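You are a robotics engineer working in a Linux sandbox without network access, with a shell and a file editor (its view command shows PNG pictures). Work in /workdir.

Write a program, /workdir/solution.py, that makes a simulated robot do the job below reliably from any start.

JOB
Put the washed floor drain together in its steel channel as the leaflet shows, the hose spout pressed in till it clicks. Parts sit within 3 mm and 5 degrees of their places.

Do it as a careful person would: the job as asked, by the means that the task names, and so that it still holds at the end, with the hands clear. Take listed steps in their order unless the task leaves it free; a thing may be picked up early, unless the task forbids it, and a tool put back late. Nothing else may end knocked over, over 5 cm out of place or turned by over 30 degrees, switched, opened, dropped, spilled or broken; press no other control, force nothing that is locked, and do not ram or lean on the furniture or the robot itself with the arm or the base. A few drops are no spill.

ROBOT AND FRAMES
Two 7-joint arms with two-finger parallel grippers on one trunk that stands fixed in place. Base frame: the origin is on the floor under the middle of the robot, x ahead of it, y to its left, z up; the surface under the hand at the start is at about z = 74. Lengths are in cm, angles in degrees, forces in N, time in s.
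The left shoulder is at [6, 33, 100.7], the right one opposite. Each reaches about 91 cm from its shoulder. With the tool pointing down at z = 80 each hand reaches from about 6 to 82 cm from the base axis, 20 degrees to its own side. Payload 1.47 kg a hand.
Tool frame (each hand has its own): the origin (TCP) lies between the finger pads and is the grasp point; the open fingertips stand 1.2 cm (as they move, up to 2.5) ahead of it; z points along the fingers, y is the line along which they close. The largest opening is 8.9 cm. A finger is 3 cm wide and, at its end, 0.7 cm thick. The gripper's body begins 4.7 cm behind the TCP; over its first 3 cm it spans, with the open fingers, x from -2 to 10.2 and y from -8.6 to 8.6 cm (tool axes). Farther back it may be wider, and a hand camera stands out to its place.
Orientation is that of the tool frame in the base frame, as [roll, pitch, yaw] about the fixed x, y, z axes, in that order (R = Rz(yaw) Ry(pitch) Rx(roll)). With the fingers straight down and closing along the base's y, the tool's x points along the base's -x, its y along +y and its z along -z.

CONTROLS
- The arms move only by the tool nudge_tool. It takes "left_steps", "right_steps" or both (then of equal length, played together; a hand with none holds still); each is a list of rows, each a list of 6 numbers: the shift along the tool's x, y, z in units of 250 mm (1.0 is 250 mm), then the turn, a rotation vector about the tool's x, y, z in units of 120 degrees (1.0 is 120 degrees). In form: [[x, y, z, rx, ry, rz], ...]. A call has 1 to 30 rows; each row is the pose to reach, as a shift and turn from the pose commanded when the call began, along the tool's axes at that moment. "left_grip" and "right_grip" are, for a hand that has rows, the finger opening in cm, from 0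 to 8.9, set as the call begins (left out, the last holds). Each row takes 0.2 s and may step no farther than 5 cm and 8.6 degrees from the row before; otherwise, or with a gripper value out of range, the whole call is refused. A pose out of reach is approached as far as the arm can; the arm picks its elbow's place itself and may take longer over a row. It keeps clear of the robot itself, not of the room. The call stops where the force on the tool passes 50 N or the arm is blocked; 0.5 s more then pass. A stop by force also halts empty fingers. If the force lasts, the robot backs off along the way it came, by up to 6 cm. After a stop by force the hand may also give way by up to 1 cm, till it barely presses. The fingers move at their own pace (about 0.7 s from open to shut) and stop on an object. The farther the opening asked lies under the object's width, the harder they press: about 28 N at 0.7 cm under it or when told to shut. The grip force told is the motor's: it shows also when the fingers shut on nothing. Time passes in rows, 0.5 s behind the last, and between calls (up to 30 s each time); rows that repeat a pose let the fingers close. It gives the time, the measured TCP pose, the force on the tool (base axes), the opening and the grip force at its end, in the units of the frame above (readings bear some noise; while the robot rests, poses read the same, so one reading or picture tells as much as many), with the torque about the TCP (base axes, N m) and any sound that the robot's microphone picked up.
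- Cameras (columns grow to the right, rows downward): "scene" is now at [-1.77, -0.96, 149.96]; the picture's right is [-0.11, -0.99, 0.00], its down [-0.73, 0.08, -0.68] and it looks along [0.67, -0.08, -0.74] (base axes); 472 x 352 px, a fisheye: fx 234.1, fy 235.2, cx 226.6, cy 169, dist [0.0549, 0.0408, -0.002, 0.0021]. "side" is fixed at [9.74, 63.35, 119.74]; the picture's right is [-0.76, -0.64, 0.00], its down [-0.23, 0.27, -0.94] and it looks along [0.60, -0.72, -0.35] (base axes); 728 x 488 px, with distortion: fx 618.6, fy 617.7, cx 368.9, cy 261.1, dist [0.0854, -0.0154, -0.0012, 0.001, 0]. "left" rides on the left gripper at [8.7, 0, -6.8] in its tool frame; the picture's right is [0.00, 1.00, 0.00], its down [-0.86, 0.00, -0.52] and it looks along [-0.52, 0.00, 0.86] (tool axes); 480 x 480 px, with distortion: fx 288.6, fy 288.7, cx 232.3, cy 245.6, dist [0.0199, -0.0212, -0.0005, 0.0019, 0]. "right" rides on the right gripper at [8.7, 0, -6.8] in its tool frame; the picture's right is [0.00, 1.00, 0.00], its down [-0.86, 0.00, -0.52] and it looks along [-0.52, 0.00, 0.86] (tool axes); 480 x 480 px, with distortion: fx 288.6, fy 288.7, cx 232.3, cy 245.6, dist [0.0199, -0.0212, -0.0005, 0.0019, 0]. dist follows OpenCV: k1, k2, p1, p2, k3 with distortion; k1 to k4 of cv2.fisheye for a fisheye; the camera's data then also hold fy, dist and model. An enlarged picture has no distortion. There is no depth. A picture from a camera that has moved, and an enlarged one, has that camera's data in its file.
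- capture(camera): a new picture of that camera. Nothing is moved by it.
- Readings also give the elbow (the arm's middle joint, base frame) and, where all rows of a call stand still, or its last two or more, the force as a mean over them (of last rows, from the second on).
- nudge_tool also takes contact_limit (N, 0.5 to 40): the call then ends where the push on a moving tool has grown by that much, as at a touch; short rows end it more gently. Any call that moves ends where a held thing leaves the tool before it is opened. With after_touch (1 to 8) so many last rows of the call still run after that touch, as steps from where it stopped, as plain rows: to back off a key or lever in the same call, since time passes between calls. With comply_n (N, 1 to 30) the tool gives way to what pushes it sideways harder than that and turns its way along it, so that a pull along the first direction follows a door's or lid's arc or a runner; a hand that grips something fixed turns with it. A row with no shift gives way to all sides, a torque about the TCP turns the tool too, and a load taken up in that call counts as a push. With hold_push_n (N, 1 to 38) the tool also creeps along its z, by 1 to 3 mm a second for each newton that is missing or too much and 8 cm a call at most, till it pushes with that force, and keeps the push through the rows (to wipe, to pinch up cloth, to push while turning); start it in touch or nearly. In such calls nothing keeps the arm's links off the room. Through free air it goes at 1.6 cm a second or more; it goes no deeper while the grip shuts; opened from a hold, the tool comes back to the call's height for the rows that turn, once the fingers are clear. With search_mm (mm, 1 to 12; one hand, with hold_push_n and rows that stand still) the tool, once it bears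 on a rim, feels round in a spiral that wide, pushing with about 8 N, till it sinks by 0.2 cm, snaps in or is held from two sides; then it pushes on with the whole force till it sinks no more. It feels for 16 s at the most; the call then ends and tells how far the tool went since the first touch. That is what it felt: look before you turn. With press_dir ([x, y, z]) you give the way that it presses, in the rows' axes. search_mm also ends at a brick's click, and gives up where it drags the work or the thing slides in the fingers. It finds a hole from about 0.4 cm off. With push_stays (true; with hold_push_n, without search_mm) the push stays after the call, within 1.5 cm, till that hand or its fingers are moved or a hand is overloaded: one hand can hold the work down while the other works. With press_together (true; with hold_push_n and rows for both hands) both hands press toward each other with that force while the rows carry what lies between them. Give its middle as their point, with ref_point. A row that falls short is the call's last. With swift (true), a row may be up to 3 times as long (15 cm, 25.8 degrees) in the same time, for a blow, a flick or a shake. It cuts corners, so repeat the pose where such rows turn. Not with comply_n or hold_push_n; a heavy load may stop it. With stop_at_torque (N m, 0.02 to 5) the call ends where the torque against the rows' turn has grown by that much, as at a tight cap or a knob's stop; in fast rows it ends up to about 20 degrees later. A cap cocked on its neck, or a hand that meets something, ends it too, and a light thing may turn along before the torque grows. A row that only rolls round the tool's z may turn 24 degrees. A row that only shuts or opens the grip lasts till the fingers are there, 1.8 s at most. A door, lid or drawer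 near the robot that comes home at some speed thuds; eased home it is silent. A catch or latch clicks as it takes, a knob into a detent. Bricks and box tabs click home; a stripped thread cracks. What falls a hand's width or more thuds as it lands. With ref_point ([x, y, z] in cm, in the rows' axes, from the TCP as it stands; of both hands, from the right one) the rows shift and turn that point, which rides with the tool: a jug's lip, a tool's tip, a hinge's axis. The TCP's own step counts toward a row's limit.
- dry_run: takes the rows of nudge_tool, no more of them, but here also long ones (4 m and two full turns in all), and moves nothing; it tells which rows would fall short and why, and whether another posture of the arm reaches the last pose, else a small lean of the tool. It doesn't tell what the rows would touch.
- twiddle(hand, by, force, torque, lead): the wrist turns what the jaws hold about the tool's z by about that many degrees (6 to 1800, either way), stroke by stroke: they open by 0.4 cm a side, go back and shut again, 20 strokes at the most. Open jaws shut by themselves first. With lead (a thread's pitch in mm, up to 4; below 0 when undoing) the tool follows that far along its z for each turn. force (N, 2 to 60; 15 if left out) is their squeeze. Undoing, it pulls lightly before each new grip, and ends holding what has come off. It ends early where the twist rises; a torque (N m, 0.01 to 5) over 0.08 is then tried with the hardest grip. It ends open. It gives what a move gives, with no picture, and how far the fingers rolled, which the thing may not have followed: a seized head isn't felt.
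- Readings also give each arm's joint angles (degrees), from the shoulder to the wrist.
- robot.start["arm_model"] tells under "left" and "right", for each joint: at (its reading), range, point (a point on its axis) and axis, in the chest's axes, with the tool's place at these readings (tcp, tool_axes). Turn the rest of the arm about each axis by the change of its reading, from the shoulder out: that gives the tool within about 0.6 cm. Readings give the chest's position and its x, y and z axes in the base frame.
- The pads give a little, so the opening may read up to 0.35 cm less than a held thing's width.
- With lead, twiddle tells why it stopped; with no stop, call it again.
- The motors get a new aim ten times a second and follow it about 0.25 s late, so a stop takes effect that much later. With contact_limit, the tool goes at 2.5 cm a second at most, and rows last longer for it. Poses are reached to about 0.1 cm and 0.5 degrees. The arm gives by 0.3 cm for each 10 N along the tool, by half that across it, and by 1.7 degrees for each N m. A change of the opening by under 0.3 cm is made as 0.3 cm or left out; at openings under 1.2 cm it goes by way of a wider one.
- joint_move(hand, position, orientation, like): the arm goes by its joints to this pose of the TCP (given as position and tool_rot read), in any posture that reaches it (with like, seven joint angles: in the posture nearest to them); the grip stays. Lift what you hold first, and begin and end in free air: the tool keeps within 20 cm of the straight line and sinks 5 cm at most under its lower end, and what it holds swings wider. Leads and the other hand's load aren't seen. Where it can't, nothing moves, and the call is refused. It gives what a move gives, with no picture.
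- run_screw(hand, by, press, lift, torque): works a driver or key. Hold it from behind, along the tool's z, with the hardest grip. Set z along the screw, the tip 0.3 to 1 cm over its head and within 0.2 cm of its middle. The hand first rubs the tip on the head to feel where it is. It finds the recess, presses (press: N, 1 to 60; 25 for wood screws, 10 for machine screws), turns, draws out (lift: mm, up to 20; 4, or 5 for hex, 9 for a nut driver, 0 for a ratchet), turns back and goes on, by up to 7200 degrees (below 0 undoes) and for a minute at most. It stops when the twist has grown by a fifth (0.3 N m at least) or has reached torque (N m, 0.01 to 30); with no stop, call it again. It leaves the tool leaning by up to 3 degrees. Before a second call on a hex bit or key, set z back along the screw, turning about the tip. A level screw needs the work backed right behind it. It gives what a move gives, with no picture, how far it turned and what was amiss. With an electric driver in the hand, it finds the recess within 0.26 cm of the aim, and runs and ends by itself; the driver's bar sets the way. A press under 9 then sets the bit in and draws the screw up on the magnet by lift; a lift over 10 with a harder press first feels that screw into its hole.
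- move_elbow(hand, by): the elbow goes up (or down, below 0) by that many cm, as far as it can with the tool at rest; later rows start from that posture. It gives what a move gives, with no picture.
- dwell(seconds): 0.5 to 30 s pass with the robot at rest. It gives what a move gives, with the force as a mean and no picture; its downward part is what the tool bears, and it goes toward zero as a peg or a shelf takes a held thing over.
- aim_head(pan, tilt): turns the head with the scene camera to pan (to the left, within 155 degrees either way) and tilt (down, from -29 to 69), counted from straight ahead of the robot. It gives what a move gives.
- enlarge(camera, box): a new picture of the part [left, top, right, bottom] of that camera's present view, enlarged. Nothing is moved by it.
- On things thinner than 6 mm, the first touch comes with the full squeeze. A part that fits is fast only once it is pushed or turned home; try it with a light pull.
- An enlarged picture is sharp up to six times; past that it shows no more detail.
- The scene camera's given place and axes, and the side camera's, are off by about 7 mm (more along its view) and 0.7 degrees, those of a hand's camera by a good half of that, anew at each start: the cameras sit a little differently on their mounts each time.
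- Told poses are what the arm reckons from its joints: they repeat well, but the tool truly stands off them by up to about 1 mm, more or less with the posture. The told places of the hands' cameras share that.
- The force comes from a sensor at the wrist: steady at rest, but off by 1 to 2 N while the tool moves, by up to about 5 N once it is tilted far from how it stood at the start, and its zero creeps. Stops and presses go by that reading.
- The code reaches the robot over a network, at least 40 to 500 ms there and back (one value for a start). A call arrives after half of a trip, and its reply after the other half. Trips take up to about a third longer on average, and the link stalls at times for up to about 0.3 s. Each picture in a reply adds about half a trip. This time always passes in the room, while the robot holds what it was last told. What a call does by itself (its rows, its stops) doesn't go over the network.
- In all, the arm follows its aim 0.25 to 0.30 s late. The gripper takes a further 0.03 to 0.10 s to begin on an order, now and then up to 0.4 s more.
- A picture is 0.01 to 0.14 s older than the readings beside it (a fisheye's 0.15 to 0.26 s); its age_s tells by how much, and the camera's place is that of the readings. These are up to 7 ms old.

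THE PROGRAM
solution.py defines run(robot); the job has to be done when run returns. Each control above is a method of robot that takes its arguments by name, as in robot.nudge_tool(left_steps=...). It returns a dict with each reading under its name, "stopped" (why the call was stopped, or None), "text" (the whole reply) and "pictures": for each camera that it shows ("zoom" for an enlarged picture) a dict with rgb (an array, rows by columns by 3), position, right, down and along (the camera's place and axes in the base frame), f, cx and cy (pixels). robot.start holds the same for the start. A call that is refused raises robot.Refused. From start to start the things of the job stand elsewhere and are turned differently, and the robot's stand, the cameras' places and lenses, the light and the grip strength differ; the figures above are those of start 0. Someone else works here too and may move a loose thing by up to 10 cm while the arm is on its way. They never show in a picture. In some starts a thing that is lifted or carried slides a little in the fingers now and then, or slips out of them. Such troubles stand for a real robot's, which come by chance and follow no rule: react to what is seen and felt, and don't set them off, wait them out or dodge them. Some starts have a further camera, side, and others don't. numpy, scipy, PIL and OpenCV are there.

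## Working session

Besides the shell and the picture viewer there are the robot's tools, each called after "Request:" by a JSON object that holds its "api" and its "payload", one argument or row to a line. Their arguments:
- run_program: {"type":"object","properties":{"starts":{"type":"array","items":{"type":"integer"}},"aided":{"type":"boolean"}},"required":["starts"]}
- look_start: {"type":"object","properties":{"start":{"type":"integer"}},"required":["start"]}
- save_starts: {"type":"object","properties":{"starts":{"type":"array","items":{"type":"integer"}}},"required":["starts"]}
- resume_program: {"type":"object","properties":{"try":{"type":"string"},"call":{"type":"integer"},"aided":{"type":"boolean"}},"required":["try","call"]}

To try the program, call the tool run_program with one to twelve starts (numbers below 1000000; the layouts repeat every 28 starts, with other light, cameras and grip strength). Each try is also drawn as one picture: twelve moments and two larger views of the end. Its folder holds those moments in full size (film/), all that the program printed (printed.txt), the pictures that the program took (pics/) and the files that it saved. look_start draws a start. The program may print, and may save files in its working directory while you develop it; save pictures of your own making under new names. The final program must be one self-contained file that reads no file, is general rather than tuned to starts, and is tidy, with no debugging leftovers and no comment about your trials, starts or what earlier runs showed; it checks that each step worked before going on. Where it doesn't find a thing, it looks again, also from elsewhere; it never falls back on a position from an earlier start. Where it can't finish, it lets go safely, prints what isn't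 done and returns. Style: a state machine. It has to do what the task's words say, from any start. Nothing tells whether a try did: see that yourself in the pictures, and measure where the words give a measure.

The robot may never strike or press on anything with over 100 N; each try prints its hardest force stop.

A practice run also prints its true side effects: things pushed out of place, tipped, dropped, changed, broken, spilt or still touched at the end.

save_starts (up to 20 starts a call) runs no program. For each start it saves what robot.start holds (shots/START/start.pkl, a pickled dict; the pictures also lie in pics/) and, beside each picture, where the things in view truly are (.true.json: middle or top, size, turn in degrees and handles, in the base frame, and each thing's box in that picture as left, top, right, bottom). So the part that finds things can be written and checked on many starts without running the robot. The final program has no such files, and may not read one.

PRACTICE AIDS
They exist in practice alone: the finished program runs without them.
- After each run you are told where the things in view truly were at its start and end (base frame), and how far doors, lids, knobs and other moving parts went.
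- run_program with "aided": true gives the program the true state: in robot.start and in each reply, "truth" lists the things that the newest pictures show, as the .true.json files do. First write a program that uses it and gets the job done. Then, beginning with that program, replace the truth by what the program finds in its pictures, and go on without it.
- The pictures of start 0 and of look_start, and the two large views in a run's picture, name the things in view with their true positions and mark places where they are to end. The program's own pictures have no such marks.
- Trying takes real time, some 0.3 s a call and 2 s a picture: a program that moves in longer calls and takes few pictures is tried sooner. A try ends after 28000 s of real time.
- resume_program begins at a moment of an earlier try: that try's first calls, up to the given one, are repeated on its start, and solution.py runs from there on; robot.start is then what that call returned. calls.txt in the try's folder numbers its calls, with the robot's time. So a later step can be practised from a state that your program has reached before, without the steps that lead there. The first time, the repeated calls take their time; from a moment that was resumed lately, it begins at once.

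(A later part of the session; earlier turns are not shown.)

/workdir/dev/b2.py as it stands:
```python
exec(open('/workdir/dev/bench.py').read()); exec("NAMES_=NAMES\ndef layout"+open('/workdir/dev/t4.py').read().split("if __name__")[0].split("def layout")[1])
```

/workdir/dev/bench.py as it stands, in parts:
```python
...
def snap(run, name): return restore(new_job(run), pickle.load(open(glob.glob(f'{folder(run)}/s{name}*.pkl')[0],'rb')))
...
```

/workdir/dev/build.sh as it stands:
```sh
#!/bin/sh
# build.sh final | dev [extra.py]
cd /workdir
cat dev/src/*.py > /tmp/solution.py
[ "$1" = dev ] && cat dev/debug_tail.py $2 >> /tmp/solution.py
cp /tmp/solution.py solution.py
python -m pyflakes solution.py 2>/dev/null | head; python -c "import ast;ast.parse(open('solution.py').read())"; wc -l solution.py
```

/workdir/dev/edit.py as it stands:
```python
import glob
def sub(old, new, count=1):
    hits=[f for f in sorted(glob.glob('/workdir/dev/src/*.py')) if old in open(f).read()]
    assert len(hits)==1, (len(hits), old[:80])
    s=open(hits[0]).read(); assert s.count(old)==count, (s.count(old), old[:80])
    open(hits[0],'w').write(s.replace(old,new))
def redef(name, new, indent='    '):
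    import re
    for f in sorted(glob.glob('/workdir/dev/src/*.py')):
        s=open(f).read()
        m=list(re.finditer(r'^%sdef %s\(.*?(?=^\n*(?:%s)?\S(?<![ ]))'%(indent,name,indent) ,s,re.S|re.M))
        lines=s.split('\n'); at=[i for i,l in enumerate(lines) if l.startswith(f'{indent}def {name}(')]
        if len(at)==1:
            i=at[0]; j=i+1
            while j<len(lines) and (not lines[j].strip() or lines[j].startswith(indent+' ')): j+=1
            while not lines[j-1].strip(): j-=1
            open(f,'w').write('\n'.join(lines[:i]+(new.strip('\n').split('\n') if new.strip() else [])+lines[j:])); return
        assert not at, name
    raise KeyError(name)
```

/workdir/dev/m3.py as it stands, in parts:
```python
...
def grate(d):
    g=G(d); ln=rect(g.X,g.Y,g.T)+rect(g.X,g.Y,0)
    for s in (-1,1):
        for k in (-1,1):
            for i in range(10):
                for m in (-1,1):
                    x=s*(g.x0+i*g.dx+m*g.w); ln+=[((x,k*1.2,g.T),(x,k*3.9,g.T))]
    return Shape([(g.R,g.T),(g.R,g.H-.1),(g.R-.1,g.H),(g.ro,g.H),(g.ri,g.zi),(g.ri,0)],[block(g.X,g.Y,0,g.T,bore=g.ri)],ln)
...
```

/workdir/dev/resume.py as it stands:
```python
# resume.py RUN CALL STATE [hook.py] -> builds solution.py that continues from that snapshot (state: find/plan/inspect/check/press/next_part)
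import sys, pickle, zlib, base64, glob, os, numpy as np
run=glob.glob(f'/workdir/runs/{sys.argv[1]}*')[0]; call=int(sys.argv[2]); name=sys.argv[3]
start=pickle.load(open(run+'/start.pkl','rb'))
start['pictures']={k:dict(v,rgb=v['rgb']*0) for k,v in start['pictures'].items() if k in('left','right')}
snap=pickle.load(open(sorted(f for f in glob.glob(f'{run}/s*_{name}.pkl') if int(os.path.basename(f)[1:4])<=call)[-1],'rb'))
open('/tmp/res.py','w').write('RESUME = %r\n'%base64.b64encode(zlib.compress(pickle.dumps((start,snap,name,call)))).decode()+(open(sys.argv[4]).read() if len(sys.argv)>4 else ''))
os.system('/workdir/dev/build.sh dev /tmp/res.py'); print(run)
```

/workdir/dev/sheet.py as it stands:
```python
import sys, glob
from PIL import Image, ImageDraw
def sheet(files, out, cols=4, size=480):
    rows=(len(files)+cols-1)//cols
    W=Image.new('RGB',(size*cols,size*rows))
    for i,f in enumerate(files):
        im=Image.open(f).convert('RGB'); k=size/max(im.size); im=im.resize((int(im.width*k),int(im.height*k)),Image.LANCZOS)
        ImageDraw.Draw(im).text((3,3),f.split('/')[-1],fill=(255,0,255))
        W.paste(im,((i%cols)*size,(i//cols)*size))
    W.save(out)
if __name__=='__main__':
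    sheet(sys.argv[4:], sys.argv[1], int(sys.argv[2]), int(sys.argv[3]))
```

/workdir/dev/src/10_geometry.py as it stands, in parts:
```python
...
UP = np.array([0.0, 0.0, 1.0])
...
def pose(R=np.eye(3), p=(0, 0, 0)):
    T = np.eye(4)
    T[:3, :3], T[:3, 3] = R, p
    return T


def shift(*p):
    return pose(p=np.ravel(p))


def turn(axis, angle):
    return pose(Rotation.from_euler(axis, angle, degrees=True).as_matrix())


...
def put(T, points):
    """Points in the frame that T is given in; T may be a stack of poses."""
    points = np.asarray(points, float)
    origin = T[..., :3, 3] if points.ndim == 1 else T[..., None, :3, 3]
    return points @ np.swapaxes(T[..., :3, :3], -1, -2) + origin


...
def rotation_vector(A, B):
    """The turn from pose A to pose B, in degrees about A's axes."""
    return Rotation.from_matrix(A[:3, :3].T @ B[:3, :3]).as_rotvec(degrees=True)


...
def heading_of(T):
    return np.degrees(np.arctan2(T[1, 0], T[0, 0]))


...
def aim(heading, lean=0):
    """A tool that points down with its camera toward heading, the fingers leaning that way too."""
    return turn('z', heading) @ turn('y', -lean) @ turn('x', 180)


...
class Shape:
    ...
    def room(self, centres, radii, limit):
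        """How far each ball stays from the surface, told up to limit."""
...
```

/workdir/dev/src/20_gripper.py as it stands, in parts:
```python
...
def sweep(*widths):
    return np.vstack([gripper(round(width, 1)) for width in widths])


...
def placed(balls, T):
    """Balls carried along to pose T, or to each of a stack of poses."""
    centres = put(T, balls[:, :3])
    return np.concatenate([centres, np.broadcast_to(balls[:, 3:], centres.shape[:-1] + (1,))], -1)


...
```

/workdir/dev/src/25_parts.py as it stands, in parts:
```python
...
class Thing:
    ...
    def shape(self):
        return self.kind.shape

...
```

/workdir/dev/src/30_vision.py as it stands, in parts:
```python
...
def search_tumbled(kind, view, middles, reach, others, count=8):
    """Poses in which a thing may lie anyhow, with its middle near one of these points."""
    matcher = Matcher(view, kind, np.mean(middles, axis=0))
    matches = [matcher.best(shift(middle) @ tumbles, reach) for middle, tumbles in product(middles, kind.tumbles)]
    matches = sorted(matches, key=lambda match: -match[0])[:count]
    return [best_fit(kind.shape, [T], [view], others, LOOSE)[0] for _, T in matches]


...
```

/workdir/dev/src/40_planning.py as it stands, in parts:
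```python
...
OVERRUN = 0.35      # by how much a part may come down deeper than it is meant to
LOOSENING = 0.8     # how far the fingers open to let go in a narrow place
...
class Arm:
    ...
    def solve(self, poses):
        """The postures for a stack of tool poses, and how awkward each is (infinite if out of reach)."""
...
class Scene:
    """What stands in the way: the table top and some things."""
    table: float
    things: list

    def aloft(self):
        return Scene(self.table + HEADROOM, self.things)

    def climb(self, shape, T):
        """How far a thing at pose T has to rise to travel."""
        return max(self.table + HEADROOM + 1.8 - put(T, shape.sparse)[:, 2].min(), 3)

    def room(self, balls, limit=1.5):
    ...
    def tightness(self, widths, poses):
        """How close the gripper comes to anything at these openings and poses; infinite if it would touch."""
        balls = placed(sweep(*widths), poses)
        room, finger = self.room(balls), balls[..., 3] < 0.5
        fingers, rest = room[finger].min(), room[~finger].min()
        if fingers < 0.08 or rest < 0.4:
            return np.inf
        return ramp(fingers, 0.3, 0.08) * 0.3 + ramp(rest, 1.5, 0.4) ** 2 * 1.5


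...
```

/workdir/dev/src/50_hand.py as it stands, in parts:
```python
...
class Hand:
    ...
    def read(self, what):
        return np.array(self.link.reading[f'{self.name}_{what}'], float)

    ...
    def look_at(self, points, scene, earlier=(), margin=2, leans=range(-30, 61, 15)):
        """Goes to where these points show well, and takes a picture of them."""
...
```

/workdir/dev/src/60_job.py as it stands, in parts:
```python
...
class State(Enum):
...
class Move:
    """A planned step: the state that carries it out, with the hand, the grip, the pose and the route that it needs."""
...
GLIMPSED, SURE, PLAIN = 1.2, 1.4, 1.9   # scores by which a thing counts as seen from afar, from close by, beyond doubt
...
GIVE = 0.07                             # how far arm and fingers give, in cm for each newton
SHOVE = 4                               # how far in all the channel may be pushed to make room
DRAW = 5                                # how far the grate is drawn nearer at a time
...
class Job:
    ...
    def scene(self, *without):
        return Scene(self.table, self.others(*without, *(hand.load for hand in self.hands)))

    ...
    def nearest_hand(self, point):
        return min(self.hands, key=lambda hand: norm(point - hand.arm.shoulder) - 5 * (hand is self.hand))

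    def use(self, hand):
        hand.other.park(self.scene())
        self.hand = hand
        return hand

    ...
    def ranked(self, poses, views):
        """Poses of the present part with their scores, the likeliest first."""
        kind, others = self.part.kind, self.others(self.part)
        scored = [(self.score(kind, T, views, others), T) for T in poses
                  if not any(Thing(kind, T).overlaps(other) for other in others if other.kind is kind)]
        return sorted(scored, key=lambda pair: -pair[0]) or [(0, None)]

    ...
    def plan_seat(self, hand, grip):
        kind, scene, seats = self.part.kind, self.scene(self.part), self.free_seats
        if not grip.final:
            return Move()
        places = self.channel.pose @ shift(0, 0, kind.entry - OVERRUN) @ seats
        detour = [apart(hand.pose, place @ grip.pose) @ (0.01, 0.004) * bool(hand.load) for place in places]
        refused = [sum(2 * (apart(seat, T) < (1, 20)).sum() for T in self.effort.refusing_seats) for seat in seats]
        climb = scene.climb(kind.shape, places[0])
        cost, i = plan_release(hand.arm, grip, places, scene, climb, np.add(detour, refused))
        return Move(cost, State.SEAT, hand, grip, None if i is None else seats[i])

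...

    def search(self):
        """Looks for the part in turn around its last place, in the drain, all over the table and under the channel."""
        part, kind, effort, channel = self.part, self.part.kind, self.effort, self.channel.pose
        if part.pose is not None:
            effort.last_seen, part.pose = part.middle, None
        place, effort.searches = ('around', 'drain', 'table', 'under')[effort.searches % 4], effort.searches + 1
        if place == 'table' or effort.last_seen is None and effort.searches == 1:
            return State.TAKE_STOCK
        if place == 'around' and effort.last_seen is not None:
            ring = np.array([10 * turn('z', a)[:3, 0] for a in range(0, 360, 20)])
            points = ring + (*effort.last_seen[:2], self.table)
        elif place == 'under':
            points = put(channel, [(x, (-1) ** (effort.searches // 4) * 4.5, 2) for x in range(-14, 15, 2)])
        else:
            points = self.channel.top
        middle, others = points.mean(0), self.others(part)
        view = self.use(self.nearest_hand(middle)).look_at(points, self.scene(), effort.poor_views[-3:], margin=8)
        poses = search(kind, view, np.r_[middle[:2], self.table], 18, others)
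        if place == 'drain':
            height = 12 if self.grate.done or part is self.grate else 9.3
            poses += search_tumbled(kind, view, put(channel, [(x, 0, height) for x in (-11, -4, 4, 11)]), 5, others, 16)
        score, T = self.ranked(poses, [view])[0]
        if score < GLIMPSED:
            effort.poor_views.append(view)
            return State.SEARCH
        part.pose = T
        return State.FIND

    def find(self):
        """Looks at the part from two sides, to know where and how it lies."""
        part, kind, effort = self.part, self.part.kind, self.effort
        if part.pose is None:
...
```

View /tmp/s.png

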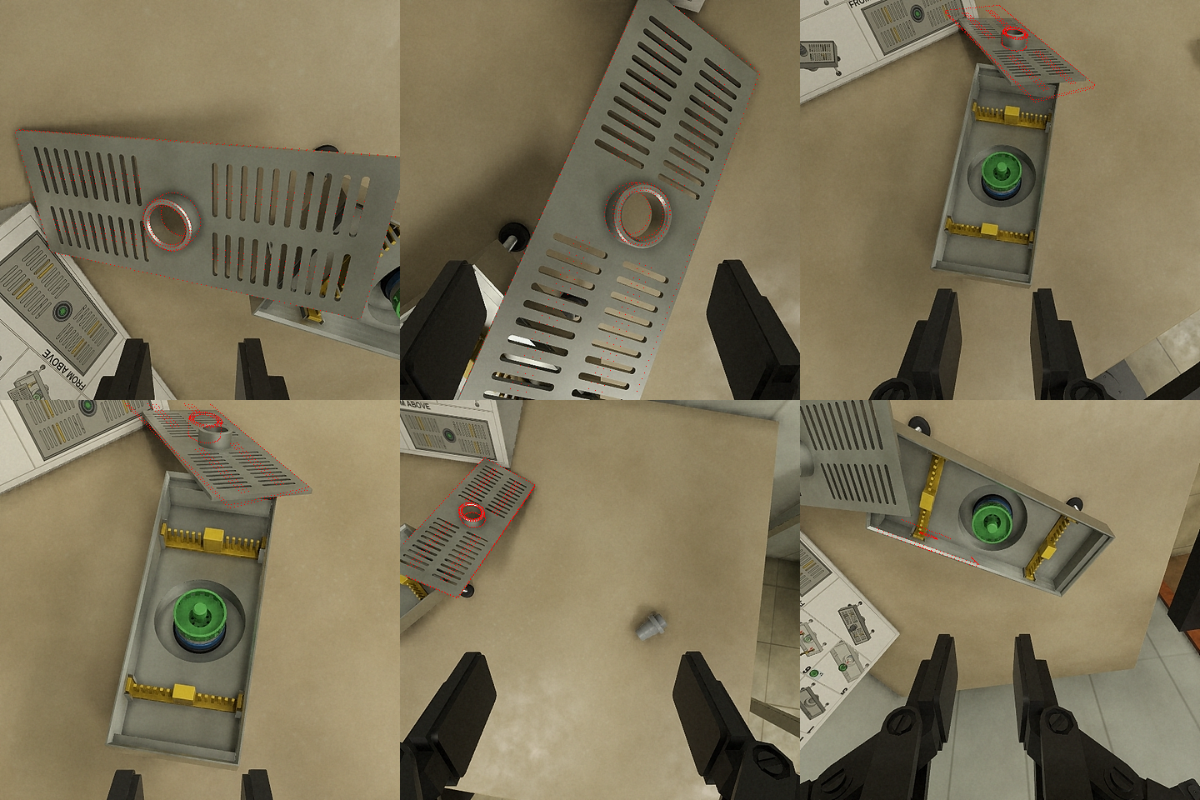

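```bash
cd /workdir; python - <<'E'
exec(open('dev/edit.py').read())
redef('search','''
    def search(self):
        """Looks for the part in turn around its last place, in the drain, all over the table and under the channel."""
        part, kind, effort, channel = self.part, self.part.kind, self.effort, self.channel.pose
        if part.pose is not None:
            effort.last_seen, part.pose = part.middle, None
        place, effort.searches = ('around', 'drain', 'table', 'under')[effort.searches % 4], effort.searches + 1
        if place == 'table' or effort.last_seen is None and effort.searches == 1:
            return State.TAKE_STOCK
        if place == 'around' and effort.last_seen is not None:
            below = shift(*effort.last_seen[:2], self.table)
            points = put(below, [(7 + kind.shape.radius) * turn('z', a)[:3, 0] for a in range(0, 360, 20)])
            perches, reach = put(below, [0.45 * kind.shape.radius * UP]), 10
        elif place == 'under':
            points = put(channel, [(x, (-1) ** (effort.searches // 4) * 4.5, 2) for x in range(-14, 15, 2)])
            perches, reach = put(channel, [(x, 0, 2) for x in (-8, 8)]), 8
        else:
            points, height = self.channel.top, 12 if self.grate.done or part is self.grate else 9.3
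            perches, reach = put(channel, [(x, 0, height) for x in (-11, -4, 4, 11)]), 5
        middle, others = points.mean(0), self.others(part)
        view = self.use(self.nearest_hand(middle)).look_at(points, self.scene(), effort.poor_views[-3:], margin=8)
        poses = search(kind, view, np.r_[middle[:2], self.table], 18, others)
        if self.ranked(poses, [view])[0][0] < SURE or place == 'drain':
            poses += search_tumbled(kind, view, perches, reach, others, 4 * len(perches))
        score, T = self.ranked(poses, [view])[0]
        if score < GLIMPSED:
            effort.poor_views.append(view)
            return State.SEARCH
        part.pose = T
        return State.FIND
''')
E
n=$(grep -n "^FIND hair basket" runs/029_start35/log.txt | head -1 | cut -d: -f1); tail -n +$n runs/029_start35/log.txt | grep -v "^  c" | head -75 | sed 's/| hannel e\[[^]]*\] tilt 0.0//' | cut -c1-150
```

```text
FIND hair basket real 719 call 221
    v61 0.57 0.16 0.30 0.33 J2.49 J1.16 J2.09 J2.23   | basket e[-0.05 -0.04 -0.07] tilt 0/0
    v62 0.59 0.42 0.24 0.14 J2.47 J2.25 J1.97 J1.04   | basket e[-0.03 -0.   -0.16] tilt 0/0
PLAN hair basket real 732 call 227
  -> PICK left cost 0.78 grip [-0.21  0.    2.83] lean 8 w 5.4
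PICK hair basket real 736 call 227
    v63 0.59   | basket e[-0.03 -0.03 -0.16] tilt 0/0
  TROUBLE the hair basket is not where it was
    v64 0.07   | basket e[ 6.97 -5.5  -0.16] tilt 0/0
RECOVER hair basket real 745 call 232
    v65 0.52 0.53 0.53 J2.17 J2.17 J2.17 0.53  
    v66 0.51 0.29 0.51 J2.04 J1.42 J2.04 0.51 0.56  
FIND hair basket real 758 call 239
SEARCH hair basket real 758 call 239
    v67 0.59 0.26 0.34 0.41 J2.35 J1.28 J2.27 J2.23   | basket e[-0.09  0.02 -0.06] tilt 0/0
FIND hair basket real 765 call 242
    v68 0.57 0.20 0.28 0.33 J2.38 J1.43 J2.27 J2.14   | basket e[-0.05  0.04 -0.07] tilt 0/0
    v69 0.57 0.27 0.39 0.18 J2.35 J2.16 J2.09 J1.20   | basket e[-0.07  0.   -0.14] tilt 0/0
PLAN hair basket real 775 call 247
  -> PICK left cost 0.48 grip [0.   0.   2.55] lean 0 w 5.4
PICK hair basket real 775 call 247
    v70 0.61   | basket e[-0.08 -0.03 -0.14] tilt 0/0
    v71 0.63   | basket e[-0.11 -0.   -0.14] tilt 0/0
    v72 0.58   | basket e[-0.1   0.01 -0.14] tilt 0/0
INSPECT hair basket real 794 call 258
  -> PUT_DOWN left cost 6.53 grip [-0.09  0.01  2.47] lean 0 w 5.4
    v73 0.57   | basket e[-0.1   0.03 -0.12] tilt 1/1
PUT_DOWN hair basket real 799 call 259
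    v74 0.60 0.12   | basket e[ 0.12 -0.08 -0.15] tilt 0/0
FIND hair basket real 829 call 269
    v75 0.56 0.20 0.28 0.33 J2.49 J1.20 J2.19 J2.36   | basket e[-0.04  0.01 -0.07] tilt 0/0
    v76 0.56 0.39 0.25 0.14 J2.25 J2.11 J1.66 J0.87   | basket e[-0.02  0.01 -0.11] tilt 0/0
PLAN hair basket real 840 call 274
  -> PICK right cost 0.60 grip [0.   0.   2.55] lean 0 w 5.4
PICK hair basket real 841 call 274
    v77 0.60   | basket e[-0.04  0.05 -0.11] tilt 0/0
    v78 0.63   | basket e[-0.03  0.05 -0.11] tilt 0/0
    v79 0.61   | basket e[-0.03  0.08 -0.11] tilt 0/0
INSPECT hair basket real 867 call 289
  -> PUT_DOWN right cost 7.48 grip [-0.07  0.04  2.57] lean 1 w 5.4
    v80 0.62   | basket e[ 0.03  0.06 -0.11] tilt 1/0
PUT_DOWN hair basket real 873 call 290
    v81 0.58 0.08   | basket e[-0.    0.05 -0.11] tilt 0/0
FIND hair basket real 892 call 298
    v82 0.57 0.18 0.26 0.34 J2.40 J1.25 J2.09 J2.21   | basket e[-0.05  0.11 -0.07] tilt 0/0
    v83 0.57 0.40 0.24 0.13 J2.19 J2.10 J1.95 J0.94   | basket e[-0.07  0.05 -0.18] tilt 0/0
PLAN hair basket real 900 call 303
  -> PICK left cost 0.52 grip [0.   0.   2.55] lean 0 w 5.4
PICK hair basket real 901 call 303
    v84 0.64   | basket e[-0.07  0.05 -0.18] tilt 0/0
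    v85 0.64   | basket e[-0.1   0.08 -0.18] tilt 0/0
    v86 0.63   | basket e[-0.1   0.09 -0.17] tilt 0/0
INSPECT hair basket real 926 call 318
  -> PUT_DOWN left cost 6.59 grip [ 0.06 -0.07  2.58] lean 0 w 5.4
    v87 0.60   | basket e[-0.02  0.12 -0.1 ] tilt 0/0
PUT_DOWN hair basket real 931 call 319
    v88 0.61 0.12   | basket e[ 0.17 -0.06 -0.16] tilt 0/0
FIND hair basket real 954 call 327
    v89 0.56 0.19 0.29 0.30 J2.53 J1.20 J2.22 J2.25   | basket e[-0.04 -0.03 -0.07] tilt 0/0
    v90 0.57 0.37 0.25 0.15 J2.35 J2.19 J1.71 J0.95   | basket e[-0.01 -0.   -0.16] tilt 0/0
PLAN hair basket real 969 call 332
  -> PICK right cost 0.62 grip [0.   0.   2.55] lean 0 w 5.4
PICK hair basket real 975 call 332
    v91 0.60   | basket e[ 0.03  0.01 -0.16] tilt 0/0
    v92 0.63   | basket e[ 0.02  0.02 -0.15] tilt 0/0
    v93 0.61   | basket e[ 0.07 -0.   -0.15] tilt 0/0
INSPECT hair basket real 1002 call 346
  TROUBLE the hair basket does not show in the fingers
    v94 0.19 0.22   | basket e[ 0.02 -0.03 -4.38] tilt 0/0
RECOVER hair basket real 1020 call 347
    v95 0.33 0.51 0.51 J1.53 J2.16 J2.15 0.51   | basket e[ 1.11 -0.23 -4.23] tilt 15/16
    v96 0.46 0.35 0.46 J2.12 J1.81 J2.12 0.46 0.50   | basket e[-0.02  3.01 -3.09] tilt 45/45
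INSPECT hair basket real 1046 call 352
  TROUBLE the hair basket does not show in the fingers
    v97 0.16 0.27   | basket e[-0.02  3.01 -3.09] tilt 45/45
```

```bash
cd /workdir; grep -n "c33[3-9] \|c34[0-9] " runs/029_start35/log.txt | cut -c1-170;  python dev/sheet.py /tmp/s.png 4 320 runs/029_start35/v{093,094,097,100}.jpg; n=$(grep -n "v97 " runs/029_start35/log.txt | head -1 | cut -d: -f1); tail -n +$n runs/029_start35/log.txt | grep -v "^  c" | head -32 | sed 's/| hannel e\[[^]]*\] tilt 0.0//' | cut -c1-120
```

```text
408:  c333 nudge l n10 t789 [ 46.17  34.38 102.65] F [ 0.4 -0.1 -0.1] w 6.19 0.0 q [  3 -12  -6 120   1  76 -18] 
409:  c334 nudge l n9 t792 [ 29.97  50.1  108.  ] F [ 0.6 -0.2 -0.1] w 6.19 0.0 q [-12 -51 -20 140  -9  75 -25] 
410:  c335 move_ l n0 t794 [ 30.01  50.08 108.01] F [ 0.6 -0.2 -0.1] w 6.19 0.1 q [-35 -47  -5 140   6  75 -40] 
411:  c336 nudge r n9 t797 [ 48.2  -34.98 106.18] F [ 0.1 -0.4  0. ] w 7.18 0.0 q [  4 -18  -6 121  -2  68 -56] 
412:  c337 nudge r n9 t800 [ 53.75 -11.12  98.5 ] F [ 0.1 -0.4  0.1] w 7.18 0.0 q [ 19   7   7 106  -2  63 -76] 
413:  c338 nudge r n9 t802 [47.83  7.99 89.35] F [ 0.3 -0.4 -0.1] w 7.18 0.0 q [ 30  27  17  94  -9  60 -86] 
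415:  c340 nudge r n20 L6 t808 [47.8   8.15 79.44] F [ 0.2 -0.3 -0.1] w 7.18 0.0 q [ 31  35  16  99 -12  47 -84] 
417:  c342 nudge r n11 L6 t812 [47.85  8.   76.38] F [ 0.2 -0.3  0.1] w 7.18 0.1 q [ 31  38  15 100 -14  44 -82] 
419:  c344 nudge r n4 t814 [47.85  8.02 76.43] F [ 0.3 -0.4  0.3] w 5.36 23.8 q [ 31  38  15 100 -14  44 -82] 
420:  c345 nudge r n6 L12 t817 [47.84  7.99 78.4 ] F [ 0.2 -0.3 -0.3] w 5.36 23.8 q [ 31  36  16  99 -13  46 -83] 
421:  c346 nudge r n7 t819 [47.91  7.99 89.3 ] F [ 0.  -0.4 -0.2] w 4.83 8.5 q [ 29  27  19  94  -9  60 -85] 
426:  c348 nudge r n12 t831 [ 56.48   4.87 107.9 ] F [ 0.  -0.5 -0.1] w 4.83 8.0 q [  28   26   20   68  -22   80 -117] 
    v97 0.16 0.27   | basket e[-0.02  3.01 -3.09] tilt 45/45
RECOVER hair basket real 1082 call 353
    v98 0.41 0.41 J2.02 J2.01 0.41   | basket e[-0.03  3.05 -3.09] tilt 45/45
    v99 0.30 0.49 0.49 J1.58 J2.12 J2.11 0.49 0.47   | basket e[ 1.02 -0.29 -4.18] tilt 15/15
INSPECT hair basket real 1104 call 358
  TROUBLE the hair basket does not show in the fingers
    v100 0.23 0.35   | basket e[ 1.02 -0.29 -4.18] tilt 15/15
RECOVER hair basket real 1120 call 359
    v101 0.34 0.50 0.50 J1.69 J2.16 J2.16 0.50   | basket e[ 1.03 -0.32 -4.18] tilt 15/15
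    v102 0.47 0.35 0.47 J2.12 J1.83 J2.12 0.47 0.51   | basket e[ 0.03  3.04 -3.05] tilt 45/45
PUT_DOWN hair basket real 1141 call 364
    v103 0.13 0.08   | basket e[ 0.18  1.56 -0.24] tilt 0/0
FIND hair basket real 1162 call 373
    v104 0.54 0.18 0.25 0.26 J1.98 J1.03 J1.94 J1.82   | basket e[ 0.04  0.03 -0.06] tilt 0/0
    v105 0.54 0.24 0.36 0.12 J2.19 J1.66 J2.09 J0.91   | basket e[-0.01  0.05 -0.18] tilt 0/0
PLAN hair basket real 1172 call 378
  -> PICK left cost 0.52 grip [0.   0.   2.55] lean 0 w 5.4
PICK hair basket real 1173 call 378
    v106 0.63   | basket e[-0.03  0.08 -0.18] tilt 0/0
    v107 0.63   | basket e[-0.03  0.11 -0.18] tilt 0/0
    v108 0.58   | basket e[-0.06  0.09 -0.17] tilt 0/0
INSPECT hair basket real 1199 call 394
  -> SEAT left cost 0.61 grip [ 0.07 -0.07  2.56] lean 0 w 5.4
    v109 0.61   | basket e[-0.13  0.06 -0.07] tilt 0/0
SEAT hair basket real 1201 call 395
    v110 0.54 0.61   | basket e[-0.03  0.05 -0.13] tilt 0/1
    v111    | basket e[-0.03  0.05 -0.13] tilt 0/1
    v112 0.62   | basket e[-0.09  0.08 -0.14] tilt 0/1
    v113 0.61 0.14   | basket e[-0.03  0.05 -0.07] tilt 0/1
CHECK hair basket real 1234 call 407
    v114    | basket e[-0.03  0.05 -0.07] tilt 0/1
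    v115 0.62 0.57   | basket e[-0.02  0.01 -0.08] tilt 0/1
```

View /tmp/s.png

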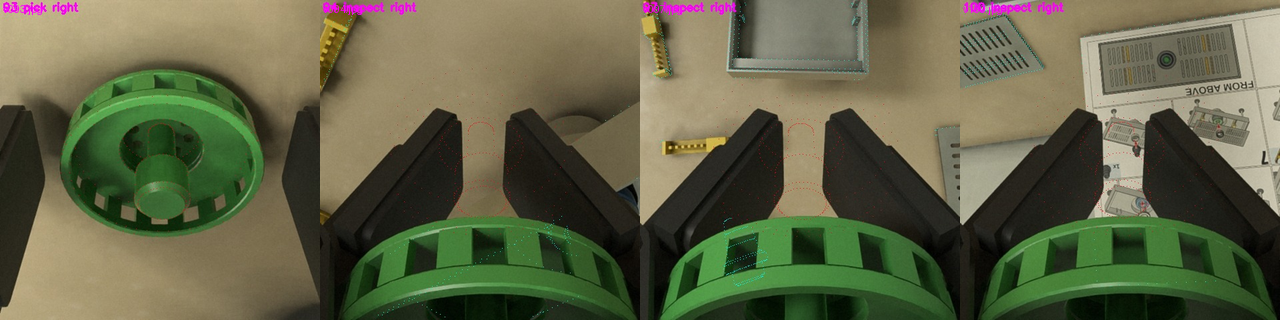

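```bash
cd /workdir; cat > /tmp/pd.py <<'E'
exec(open('/workdir/dev/bench.py').read())
import os,re
for d in sorted(glob.glob('/workdir/runs/02[279]_start*')):
    run=os.path.basename(d)
    for f in sorted(glob.glob(d+'/s*_put_down.pkl')):
        job=snap(run,os.path.basename(f)[1:-4]); hand=job.hand; part=job.part
        if not hand.load: continue
        grip=hand.grip; kind=part.kind; scene=job.scene(part)
        places=job.channel.pose@shift(0,0,kind.entry-OVERRUN)@job.free_seats
        poses=places@grip.pose; q,c=hand.arm.solve(poses)
        out=[]
        for i in np.argsort(c)[:8]:
            if np.isinf(c[i]): break
            balls=placed(sweep(grip.width,grip.width+LOOSENING),poses[[i]]); room=scene.room(balls); fin=balls[...,3]<0.5
            out.append((round(room[fin].min(),2),round(room[~fin].min(),1)))
        loc=put(inv(grip.pose),(0,0,0))
        print(run,os.path.basename(f)[:4],kind.name,'final',grip.final,'part in tool',loc,'rot',rotation_vector(grip.pose,aim(heading_of(grip.pose))),'best',max(out) if out else None)
E
python /tmp/pd.py | sed 's/np.float64//g'
```

```text
022_start8 s265 hair basket final True part in tool [-0.42  0.21  2.93] rot [-0.02 -7.71  0.  ] best ((-0.06), (1.5))
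027_start29 s082 seal final True part in tool [-0.13  2.24  3.31] rot [0.36 0.04 0.  ] best ((0.03), (-0.2))
027_start30 s198 hair basket final True part in tool [-0.04 -0.09  2.58] rot [ 0.37 -0.16 -0.  ] best ((0.04), (1.5))
027_start32 s221 hair basket final True part in tool [0.01 0.1  2.47] rot [-0.38  0.23 -0.  ] best ((0.05), (1.5))
027_start32 s357 hair comb final True part in tool [-0.39 -0.01  3.71] rot [ 0.45 25.95  0.1 ] best None
029_start31 s209 hair basket final True part in tool [0.03 0.08 2.46] rot [ 0.11 -0.18 -0.  ] best ((0.05), (1.5))
029_start33 s181 hair basket final True part in tool [-0.   -0.01  2.12] rot [ 0.17 -0.33 -0.  ] best ((0.02), (1.5))
029_start35 s259 hair basket final True part in tool [-0.05 -0.1   2.47] rot [ 0.27 -0.16 -0.  ] best ((0.03), (1.5))
029_start35 s290 hair basket final True part in tool [0.03 0.06 2.57] rot [-0.33 -0.81  0.  ] best ((0.07), (1.5))
029_start35 s319 hair basket final True part in tool [-0.06 -0.06  2.58] rot [-0.26 -0.19  0.  ] best ((0.06), (1.5))
029_start35 s364 hair basket final True part in tool [-0.03 -0.01  2.53] rot [ 0.17 -0.12 -0.  ] best ((0.12), (1.5))
029_start36 s076 seal final True part in tool [-0.11 -2.09  2.87] rot [-2.44 -0.31  0.01] best ((-0.13), (0.1))
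029_start36 s234 hair basket final True part in tool [-0.27  0.16  2.89] rot [-0.33 -7.84  0.02] best ((0.02), (1.5))
029_start36 s327 hair comb final True part in tool [-0.2  -0.02  2.97] rot [-0.28 -0.89  0.  ] best None
029_start41 s295 grate final True part in tool [-0.72 -0.04  3.32] rot [  0.58 -30.66  -0.16] best None
029_start60 s086 seal final True part in tool [-0.06 -2.11  3.34] rot [-0.73 -0.86  0.01] best ((0.03), (0.2))
```

```bash
cd /workdir; python - <<'E'
exec(open('dev/edit.py').read())
sub('''    """What stands in the way: the table top and some things."""
    table: float
    things: list
''','''    """What stands in the way: the table top and some things; the gripper may come closer to them by slack."""
    table: float
    things: list
    slack: float = 0
''')
sub("""        room, finger = self.room(balls), balls[..., 3] < 0.5
""","""        room, finger = self.room(balls) + self.slack, balls[..., 3] < 0.5
""")
sub("""        kind, scene, seats = self.part.kind, self.scene(self.part), self.free_seats
        if not grip.final:
            return Move()
""","""        if not grip.final:
            return Move()
        kind, seats = self.part.kind, self.free_seats
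        scene = replace(self.scene(self.part), slack=GRIP_ERROR if hand.load else 0)
""")
sub("""SHOVE = 4 ""","""GRIP_ERROR = 0.15                       # by how much a grip may turn out tighter at the seat than it was planned
SHOVE = 4 """)
E
cat >> /tmp/pd.py <<'E'
        print('      now', job.plan_seat(hand,grip).cost)
E
python /tmp/pd.py | sed 's/np.float64//g' | paste - - | awk '{print $1,$2,$3,$4,$NF}'; grep -B3 -A3 "PUT_DOWN" runs/029_start41/log.txt | grep -v "^  c" | cut -c1-150; grep -h -B12 "^PUT_DOWN hair comb" runs/029_start36/log.txt | grep -v "^  c" | cut -c1-150;  grep -h -A1 "^PLAN grate" runs/029_start41/log.txt;  grep -h -A1 "^PLAN hair comb" runs/029_start36/log.txt
```

```text
022_start8 s265 hair basket 0.6190645600210971
027_start29 s082 seal final 0.7079591275590092
027_start30 s198 hair basket 0.39855188583471546
027_start32 s221 hair basket 0.5377597895020471
027_start32 s357 hair comb inf
029_start31 s209 hair basket 0.5149798709729464
029_start33 s181 hair basket 0.5514953882583844
029_start35 s259 hair basket 0.4281417986513813
029_start35 s290 hair basket 0.47834251292604957
029_start35 s319 hair basket 0.4536562691873043
029_start35 s364 hair basket 0.5843444623918648
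029_start36 s076 seal final inf
029_start36 s234 hair basket 0.5069626655562314
029_start36 s327 hair comb inf
029_start41 s295 grate final inf
029_start60 s086 seal final 0.6035855040492466
INSPECT grate real 877 call 294
  -> PUT_DOWN right cost 7.92 grip [-0.02  1.08  3.22] lean 31 w 4
    v96 0.61  | hannel e[ 0.06 -0.04 -0.02] tilt 0/0 | grate e[0.06 0.02 0.13] tilt 0/0
PUT_DOWN grate real 880 call 295
    v91 0.62  | hannel e[ 0.12 -0.1  -0.  ] tilt 0/0 | r comb e[ 0.06  0.   -0.03] tilt 0/0
    v92 0.57  | hannel e[ 0.12 -0.1  -0.  ] tilt 0/0 | r comb e[ 0.12  0.03 -0.03] tilt 0/0
    v93 0.60  | hannel e[ 0.12 -0.1  -0.  ] tilt 0/0 | r comb e[ 0.12  0.02 -0.03] tilt 0/0
INSPECT hair comb real 1006 call 326
  -> PUT_DOWN right cost 6.18 grip [-0.03 -0.15  2.97] lean 1 w 1.4
    v94 0.67  | hannel e[ 0.12 -0.1  -0.  ] tilt 0/0 | r comb e[ 0.08  0.13 -0.26] tilt 1/0
PUT_DOWN hair comb real 1010 call 327
PLAN grate real 850 call 282
  -> PICK right cost 3.91 grip [-0.   -1.07  3.25] lean 30 w 4
--
PLAN grate real 912 call 309
  -> PICK right cost 0.95 grip [0.23 0.13 3.32] lean 8 w 4
PLAN hair comb real 868 call 284
  -> PICK right cost 0.82 grip [-0.    0.21  3.18] lean 8 w 1.4
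--
PLAN hair comb real 946 call 317
  -> PICK right cost 6.26 grip [-0.   0.   2.8] lean 0 w 1.4
--
PLAN hair comb real 1053 call 342
  -> PICK left cost 1.72 grip [-0.    0.67  3.37] lean 22 w 1.4
```

```bash
cd /workdir; for d in runs/02[79]_start*; do echo -n "$(basename $d) "; grep -m1 "^  table" $d/log.txt | sed 's/array//g; s/np.float64//; s/  */ /g' | cut -c1-200; done; sed -n '/^CALIBRATE/,/^TAKE_STOCK/p' runs/029_start56/log.txt | grep -v "^  c" | cut -c1-170
```

```text
027_start28  table 73.97770063610245 [('left', ([ 0.18, -0.3 , -0.16]), ([-0.08, 0.28, 0.05]), ([ 0.01, 0.05, -0.02])), ('right', ([-0. , -0.04, -0.35]), ([-0.21, -0.12, -0.36]), ([0., 0., 0.]))]
027_start29  table 73.94585374557624 [('left', ([0.39, 0.05, 0.15]), ([-0.06, 0.12, 0.46]), ([ 0.07, 0.08, -0.04])), ('right', ([-0.02, -0.06, 0.18]), ([-0.19, -0.27, -0.28]), ([0., 0., 0.]))]
027_start30  table 73.98577030056985 [('left', ([ 0.25, 0.2 , -0.09]), ([-0.05, -0.07, -0.09]), ([ 0.12, -0.06, 0. ])), ('right', ([ 0.35, -0.25, 0.43]), ([-0.12, -0.2 , -0.34]), ([0., 0., 0.]))]
027_start32  table 73.97425946551057 [('left', ([ 0.21, -0.05, -0.16]), ([-0.19, -0.19, -0.79]), ([-0.05, -0.03, 0.12])), ('right', ([-0.06, 0.11, 0.74]), ([-0.02, -0.09, 0.14]), ([0., 0., 0.]))]
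029_start31  table 73.9495040751452 [('left', ([0.07, 0.14, 0.54]), ([-0.26, 0.08, -0.13]), ([ 0.02, 0.08, -0.01])), ('right', ([-0.21, -0.14, 0.16]), ([-0.09, -0.17, 0.07]), ([0., 0., 0.]))]
029_start33  table 73.99141965549096 [('left', ([ 0.61, -0.2 , 0.03]), ([-0.48, 0.5 , -0.04]), ([ 0.02, -0.03, -0. ])), ('right', ([-0.15, -0.03, -0.63]), ([ 0.13, 0.63, -0.48]), ([0., 0., 0.]))]
029_start34  table 74.08401301220039 [('left', ([-0.11, -0.28, 0.3 ]), ([-0.12, -0.04, 0.19]), ([ 0.14, -0.13, 0.08])), ('right', ([-0.07, -0.46, 0.32]), ([ 0.33, -0.02, 0.68]), ([0., 0., 0.]))]
029_start35  table 73.98555078551514 [('left', ([-0.19, 0.29, 0.11]), ([-0.01, 0.42, 0.05]), ([-0.01, -0.05, 0.02])), ('right', ([-0.19, 0.1 , 0.19]), ([-0.32, -0.32, -0.11]), ([0., 0., 0.]))]
029_start36  table 73.93057805679518 [('left', ([0.12, 0.01, 0.28]), ([ 0.12, -0.06, -0.05]), ([ 0.07, 0.03, -0.06])), ('right', ([-0.19, 0.02, -0.23]), ([ 0.14, -0.21, 0.36]), ([0., 0., 0.]))]
029_start39  table 73.98116367873276 [('left', ([-0.18, 0.3 , -0.49]), ([-0.13, 0.14, -0.19]), ([ 0.07, -0.01, 0.01])), ('right', ([0.08, 0.07, 0.44]), ([0.23, 0.28, 0.17]), ([0., 0., 0.]))]
029_start40  table 74.05749108456156 [('left', ([ 0.14, -0.4 , -0.87]), ([ 0.21, -0.26, 0.46]), ([-0.1 , 0.18, 0.11])), ('right', ([0.52, 0.14, 0.68]), ([0.12, 0.1 , 0.7 ]), ([0., 0., 0.]))]
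029_start41  table 74.01312328534839 [('left', ([-0.11, -0.39, 0.42]), ([-0.19, 0.19, 0.34]), ([-0.01, 0.06, 0.1 ])), ('right', ([-0.03, -0.42, 0.92]), ([-0.41, -0.42, 0.38]), ([0., 0., 0.]))]
029_start56  table 74.2494398782581 [('left', ([ 0.06, -0.11, -0.75]), ([-0. , 0.38, 0.15]), ([-0.11, -0.13, 0.3 ])), ('right', ([ 0.41, 0.11, -0.32]), ([0.13, 0.41, 0.06]), ([0., 0., 0.]))]
029_start57  table 74.02512088878731 [('left', ([-0.04, -0.05, 0.03]), ([-0.19, -0.08, -0.23]), ([-0.01, -0.02, 0.06])), ('right', ([-0.02, -0.13, 0.44]), ([ 0.27, 0.4 , -0.16]), ([0., 0., 0.]))]
029_start58  table 74.04313290272644 [('left', ([0.31, 0.03, 0.67]), ([-0.33, 0.29, 0.6 ]), ([-0.02, 0.07, 0.03])), ('right', ([ 0.13, -0.15, -0.58]), ([0.09, 0.19, 0. ]), ([0., 0., 0.]))]
029_start60  table 74.01016395564825 [('left', ([-0.12, 0.03, -0.11]), ([-0.11, -0.45, 0.31]), ([-0.02, -0.04, -0.01])), ('right', ([-0.15, -0.07, -0.2 ]), ([-0.59, 0.05, 0.15]), ([0., 0., 0.]))]
CALIBRATE  real 36 call 19
    v2 0.52 0.52 0.52 J2.25 J2.25 J2.25 0.52  | hannel e[-0.29  0.65 -0.11] tilt 0/0
    v3 0.23 0.56 0.56 J1.03 J2.30 J2.30 0.56  | hannel e[-0.29  0.65 -0.11] tilt 0/0
    v4 0.25 0.26 0.54 J1.21 J1.18 J2.13 0.54  | hannel e[-0.29  0.65 -0.11] tilt 0/0
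    v5 0.25 0.55 J1.43 J2.28 0.55  | hannel e[-0.29  0.65 -0.11] tilt 0/0
    v6 0.25 0.30 0.56 J1.05 J1.37 J2.25 0.57 0.53  | hannel e[-0.29  0.65 -0.11] tilt 0/0
    v7 0.25 0.23 0.53 J1.36 J1.19 J2.20 0.53  | hannel e[-0.29  0.65 -0.11] tilt 0/0
    v8 0.52 0.52 0.52 J2.14 J2.14 J2.14 0.52  | hannel e[-0.29  0.65 -0.11] tilt 0/0
    v9 0.52 0.52 0.52 J1.95 J1.95 J1.95 0.52  | hannel e[-0.29  0.65 -0.11] tilt 0/0
    v10 0.26 0.43 0.53 J1.19 J2.12 J2.16 0.52  | hannel e[-0.29  0.65 -0.11] tilt 0/0
  table 74.2494398782581 [('left', array([ 0.06, -0.11, -0.75]), array([-0.  ,  0.38,  0.15]), array([-0.11, -0.13,  0.3 ])), ('right', array([ 0.41,  0.11, -0.32]), arra
    v11 0.37 0.24 0.54 J1.74 J1.06 J2.13 0.54 0.52  | hannel e[-0.19 -0.15  0.27] tilt 0/0
TAKE_STOCK  real 157 call 54
```

```bash
cd /workdir; cat > /tmp/hook.py <<'E'
def HOOK(job, state):
    job.lost = True
    job.run(state)
E
python dev/resume.py 029_start56 328 recover /tmp/hook.py
```

```text
2195 solution.py
/workdir/runs/029_start56
```

Request:
{"api": "resume_program", "payload": {
  "try": "029_start56",
  "call": 328,
  "aided": true
}}

```text
start 56: the program ran to its end; ended at 959 s after 126 calls; force stops 0; side effects: none; picture: runs/030_start56/film.png
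truly, at the start (base frame, cm): drain channel middle [55.0, -0.3, 79.3], turned 141.0 degrees; drain seal middle [75.3, -4.9, 75.2], turned -83.0 degrees; odour trap middle [59.4, 25.2, 76.7], turned -47.0 degrees; dip tube middle [76.5, 21.2, 76.4], turned 9.0 degrees; hair basket middle [66.4, 34.6, 75.4], turned -97.0 degrees; hair comb middle [50.9, -21.4, 75.1], turned -28.0 degrees; hair comb middle [62.8, -26.1, 75.1], turned -4.0 degrees; drain grate middle [89.7, -29.2, 75.0], turned 1.0 degrees; hose spout middle [60.8, -49.0, 75.8], turned 135.0 degrees
truly, at the end (base frame, cm): drain channel middle [55.0, -0.3, 79.3], turned 141.0 degrees; drain seal middle [55.1, -0.3, 78.9], turned -43.0 degrees; odour trap middle [55.0, -0.3, 78.3], turned -44.0 degrees; dip tube middle [55.1, -0.4, 79.4], turned 2.0 degrees; hair basket middle [55.1, -0.4, 82.4], turned -92.0 degrees; hair comb middle [48.3, 5.3, 82.6], turned -39.0 degrees; hair comb middle [61.8, -5.9, 82.6], turned 141.0 degrees; drain grate middle [55.0, -0.4, 85.0], turned -39.0 degrees; hose spout middle [55.0, -0.4, 87.7], turned -84.0 degrees
The grate sits within 1.0 mm and 0.2 degrees of its place.
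The hose spout sits within 0.7 mm and 0.1 degrees of its place.
The drain is put together.
real 736 s, calls 454, pictures 36
```

```bash
cd /workdir; cat dev/drops.py; dev/build.sh dev dev/drops.py
```

```text
# dev only: lets each part fall once at a random moment of its carry
MAX_TROUBLES, MAX_REAL = 22, 4200
_play = Hand.play
def play(self, poses, opening=None, **options):
    job = _D['job']
    rng = _D.setdefault('rng', np.random.default_rng(SEED + int(abs(job.link.robot.start['left_position'][0]) * 100)))
    if self.load and opening is None:
        i = job.parts.index(self.load)
        left = _D.setdefault('drops', {}).setdefault(i, (rng.integers(14, 34) if i < 7 else rng.integers(14, 75)) if i in WHICH else 1e9)
        if left < len(poses) and 'contact_limit' not in options:
            _D['drops'][i] = 1e9
            if left > 0: _play(self, poses[:left])
            _log('  DROP', self.load.kind.name, put(inv(job.channel.pose), self.load.middle))
            for w, n in ((min(self.width + 2, 8.9), 4), (self.asked, 4)):
                self.link.call('nudge_tool', **{self.name + '_steps': [[0] * 6] * n, self.name + '_grip': float(w)})
            self.mind_loads()
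            return _play(self, poses[max(left, 0):])
        _D['drops'][i] -= len(poses)
    return _play(self, poses, opening, **options)
Hand.play = play
SEED, WHICH = 0, range(8)
2212 solution.py
```

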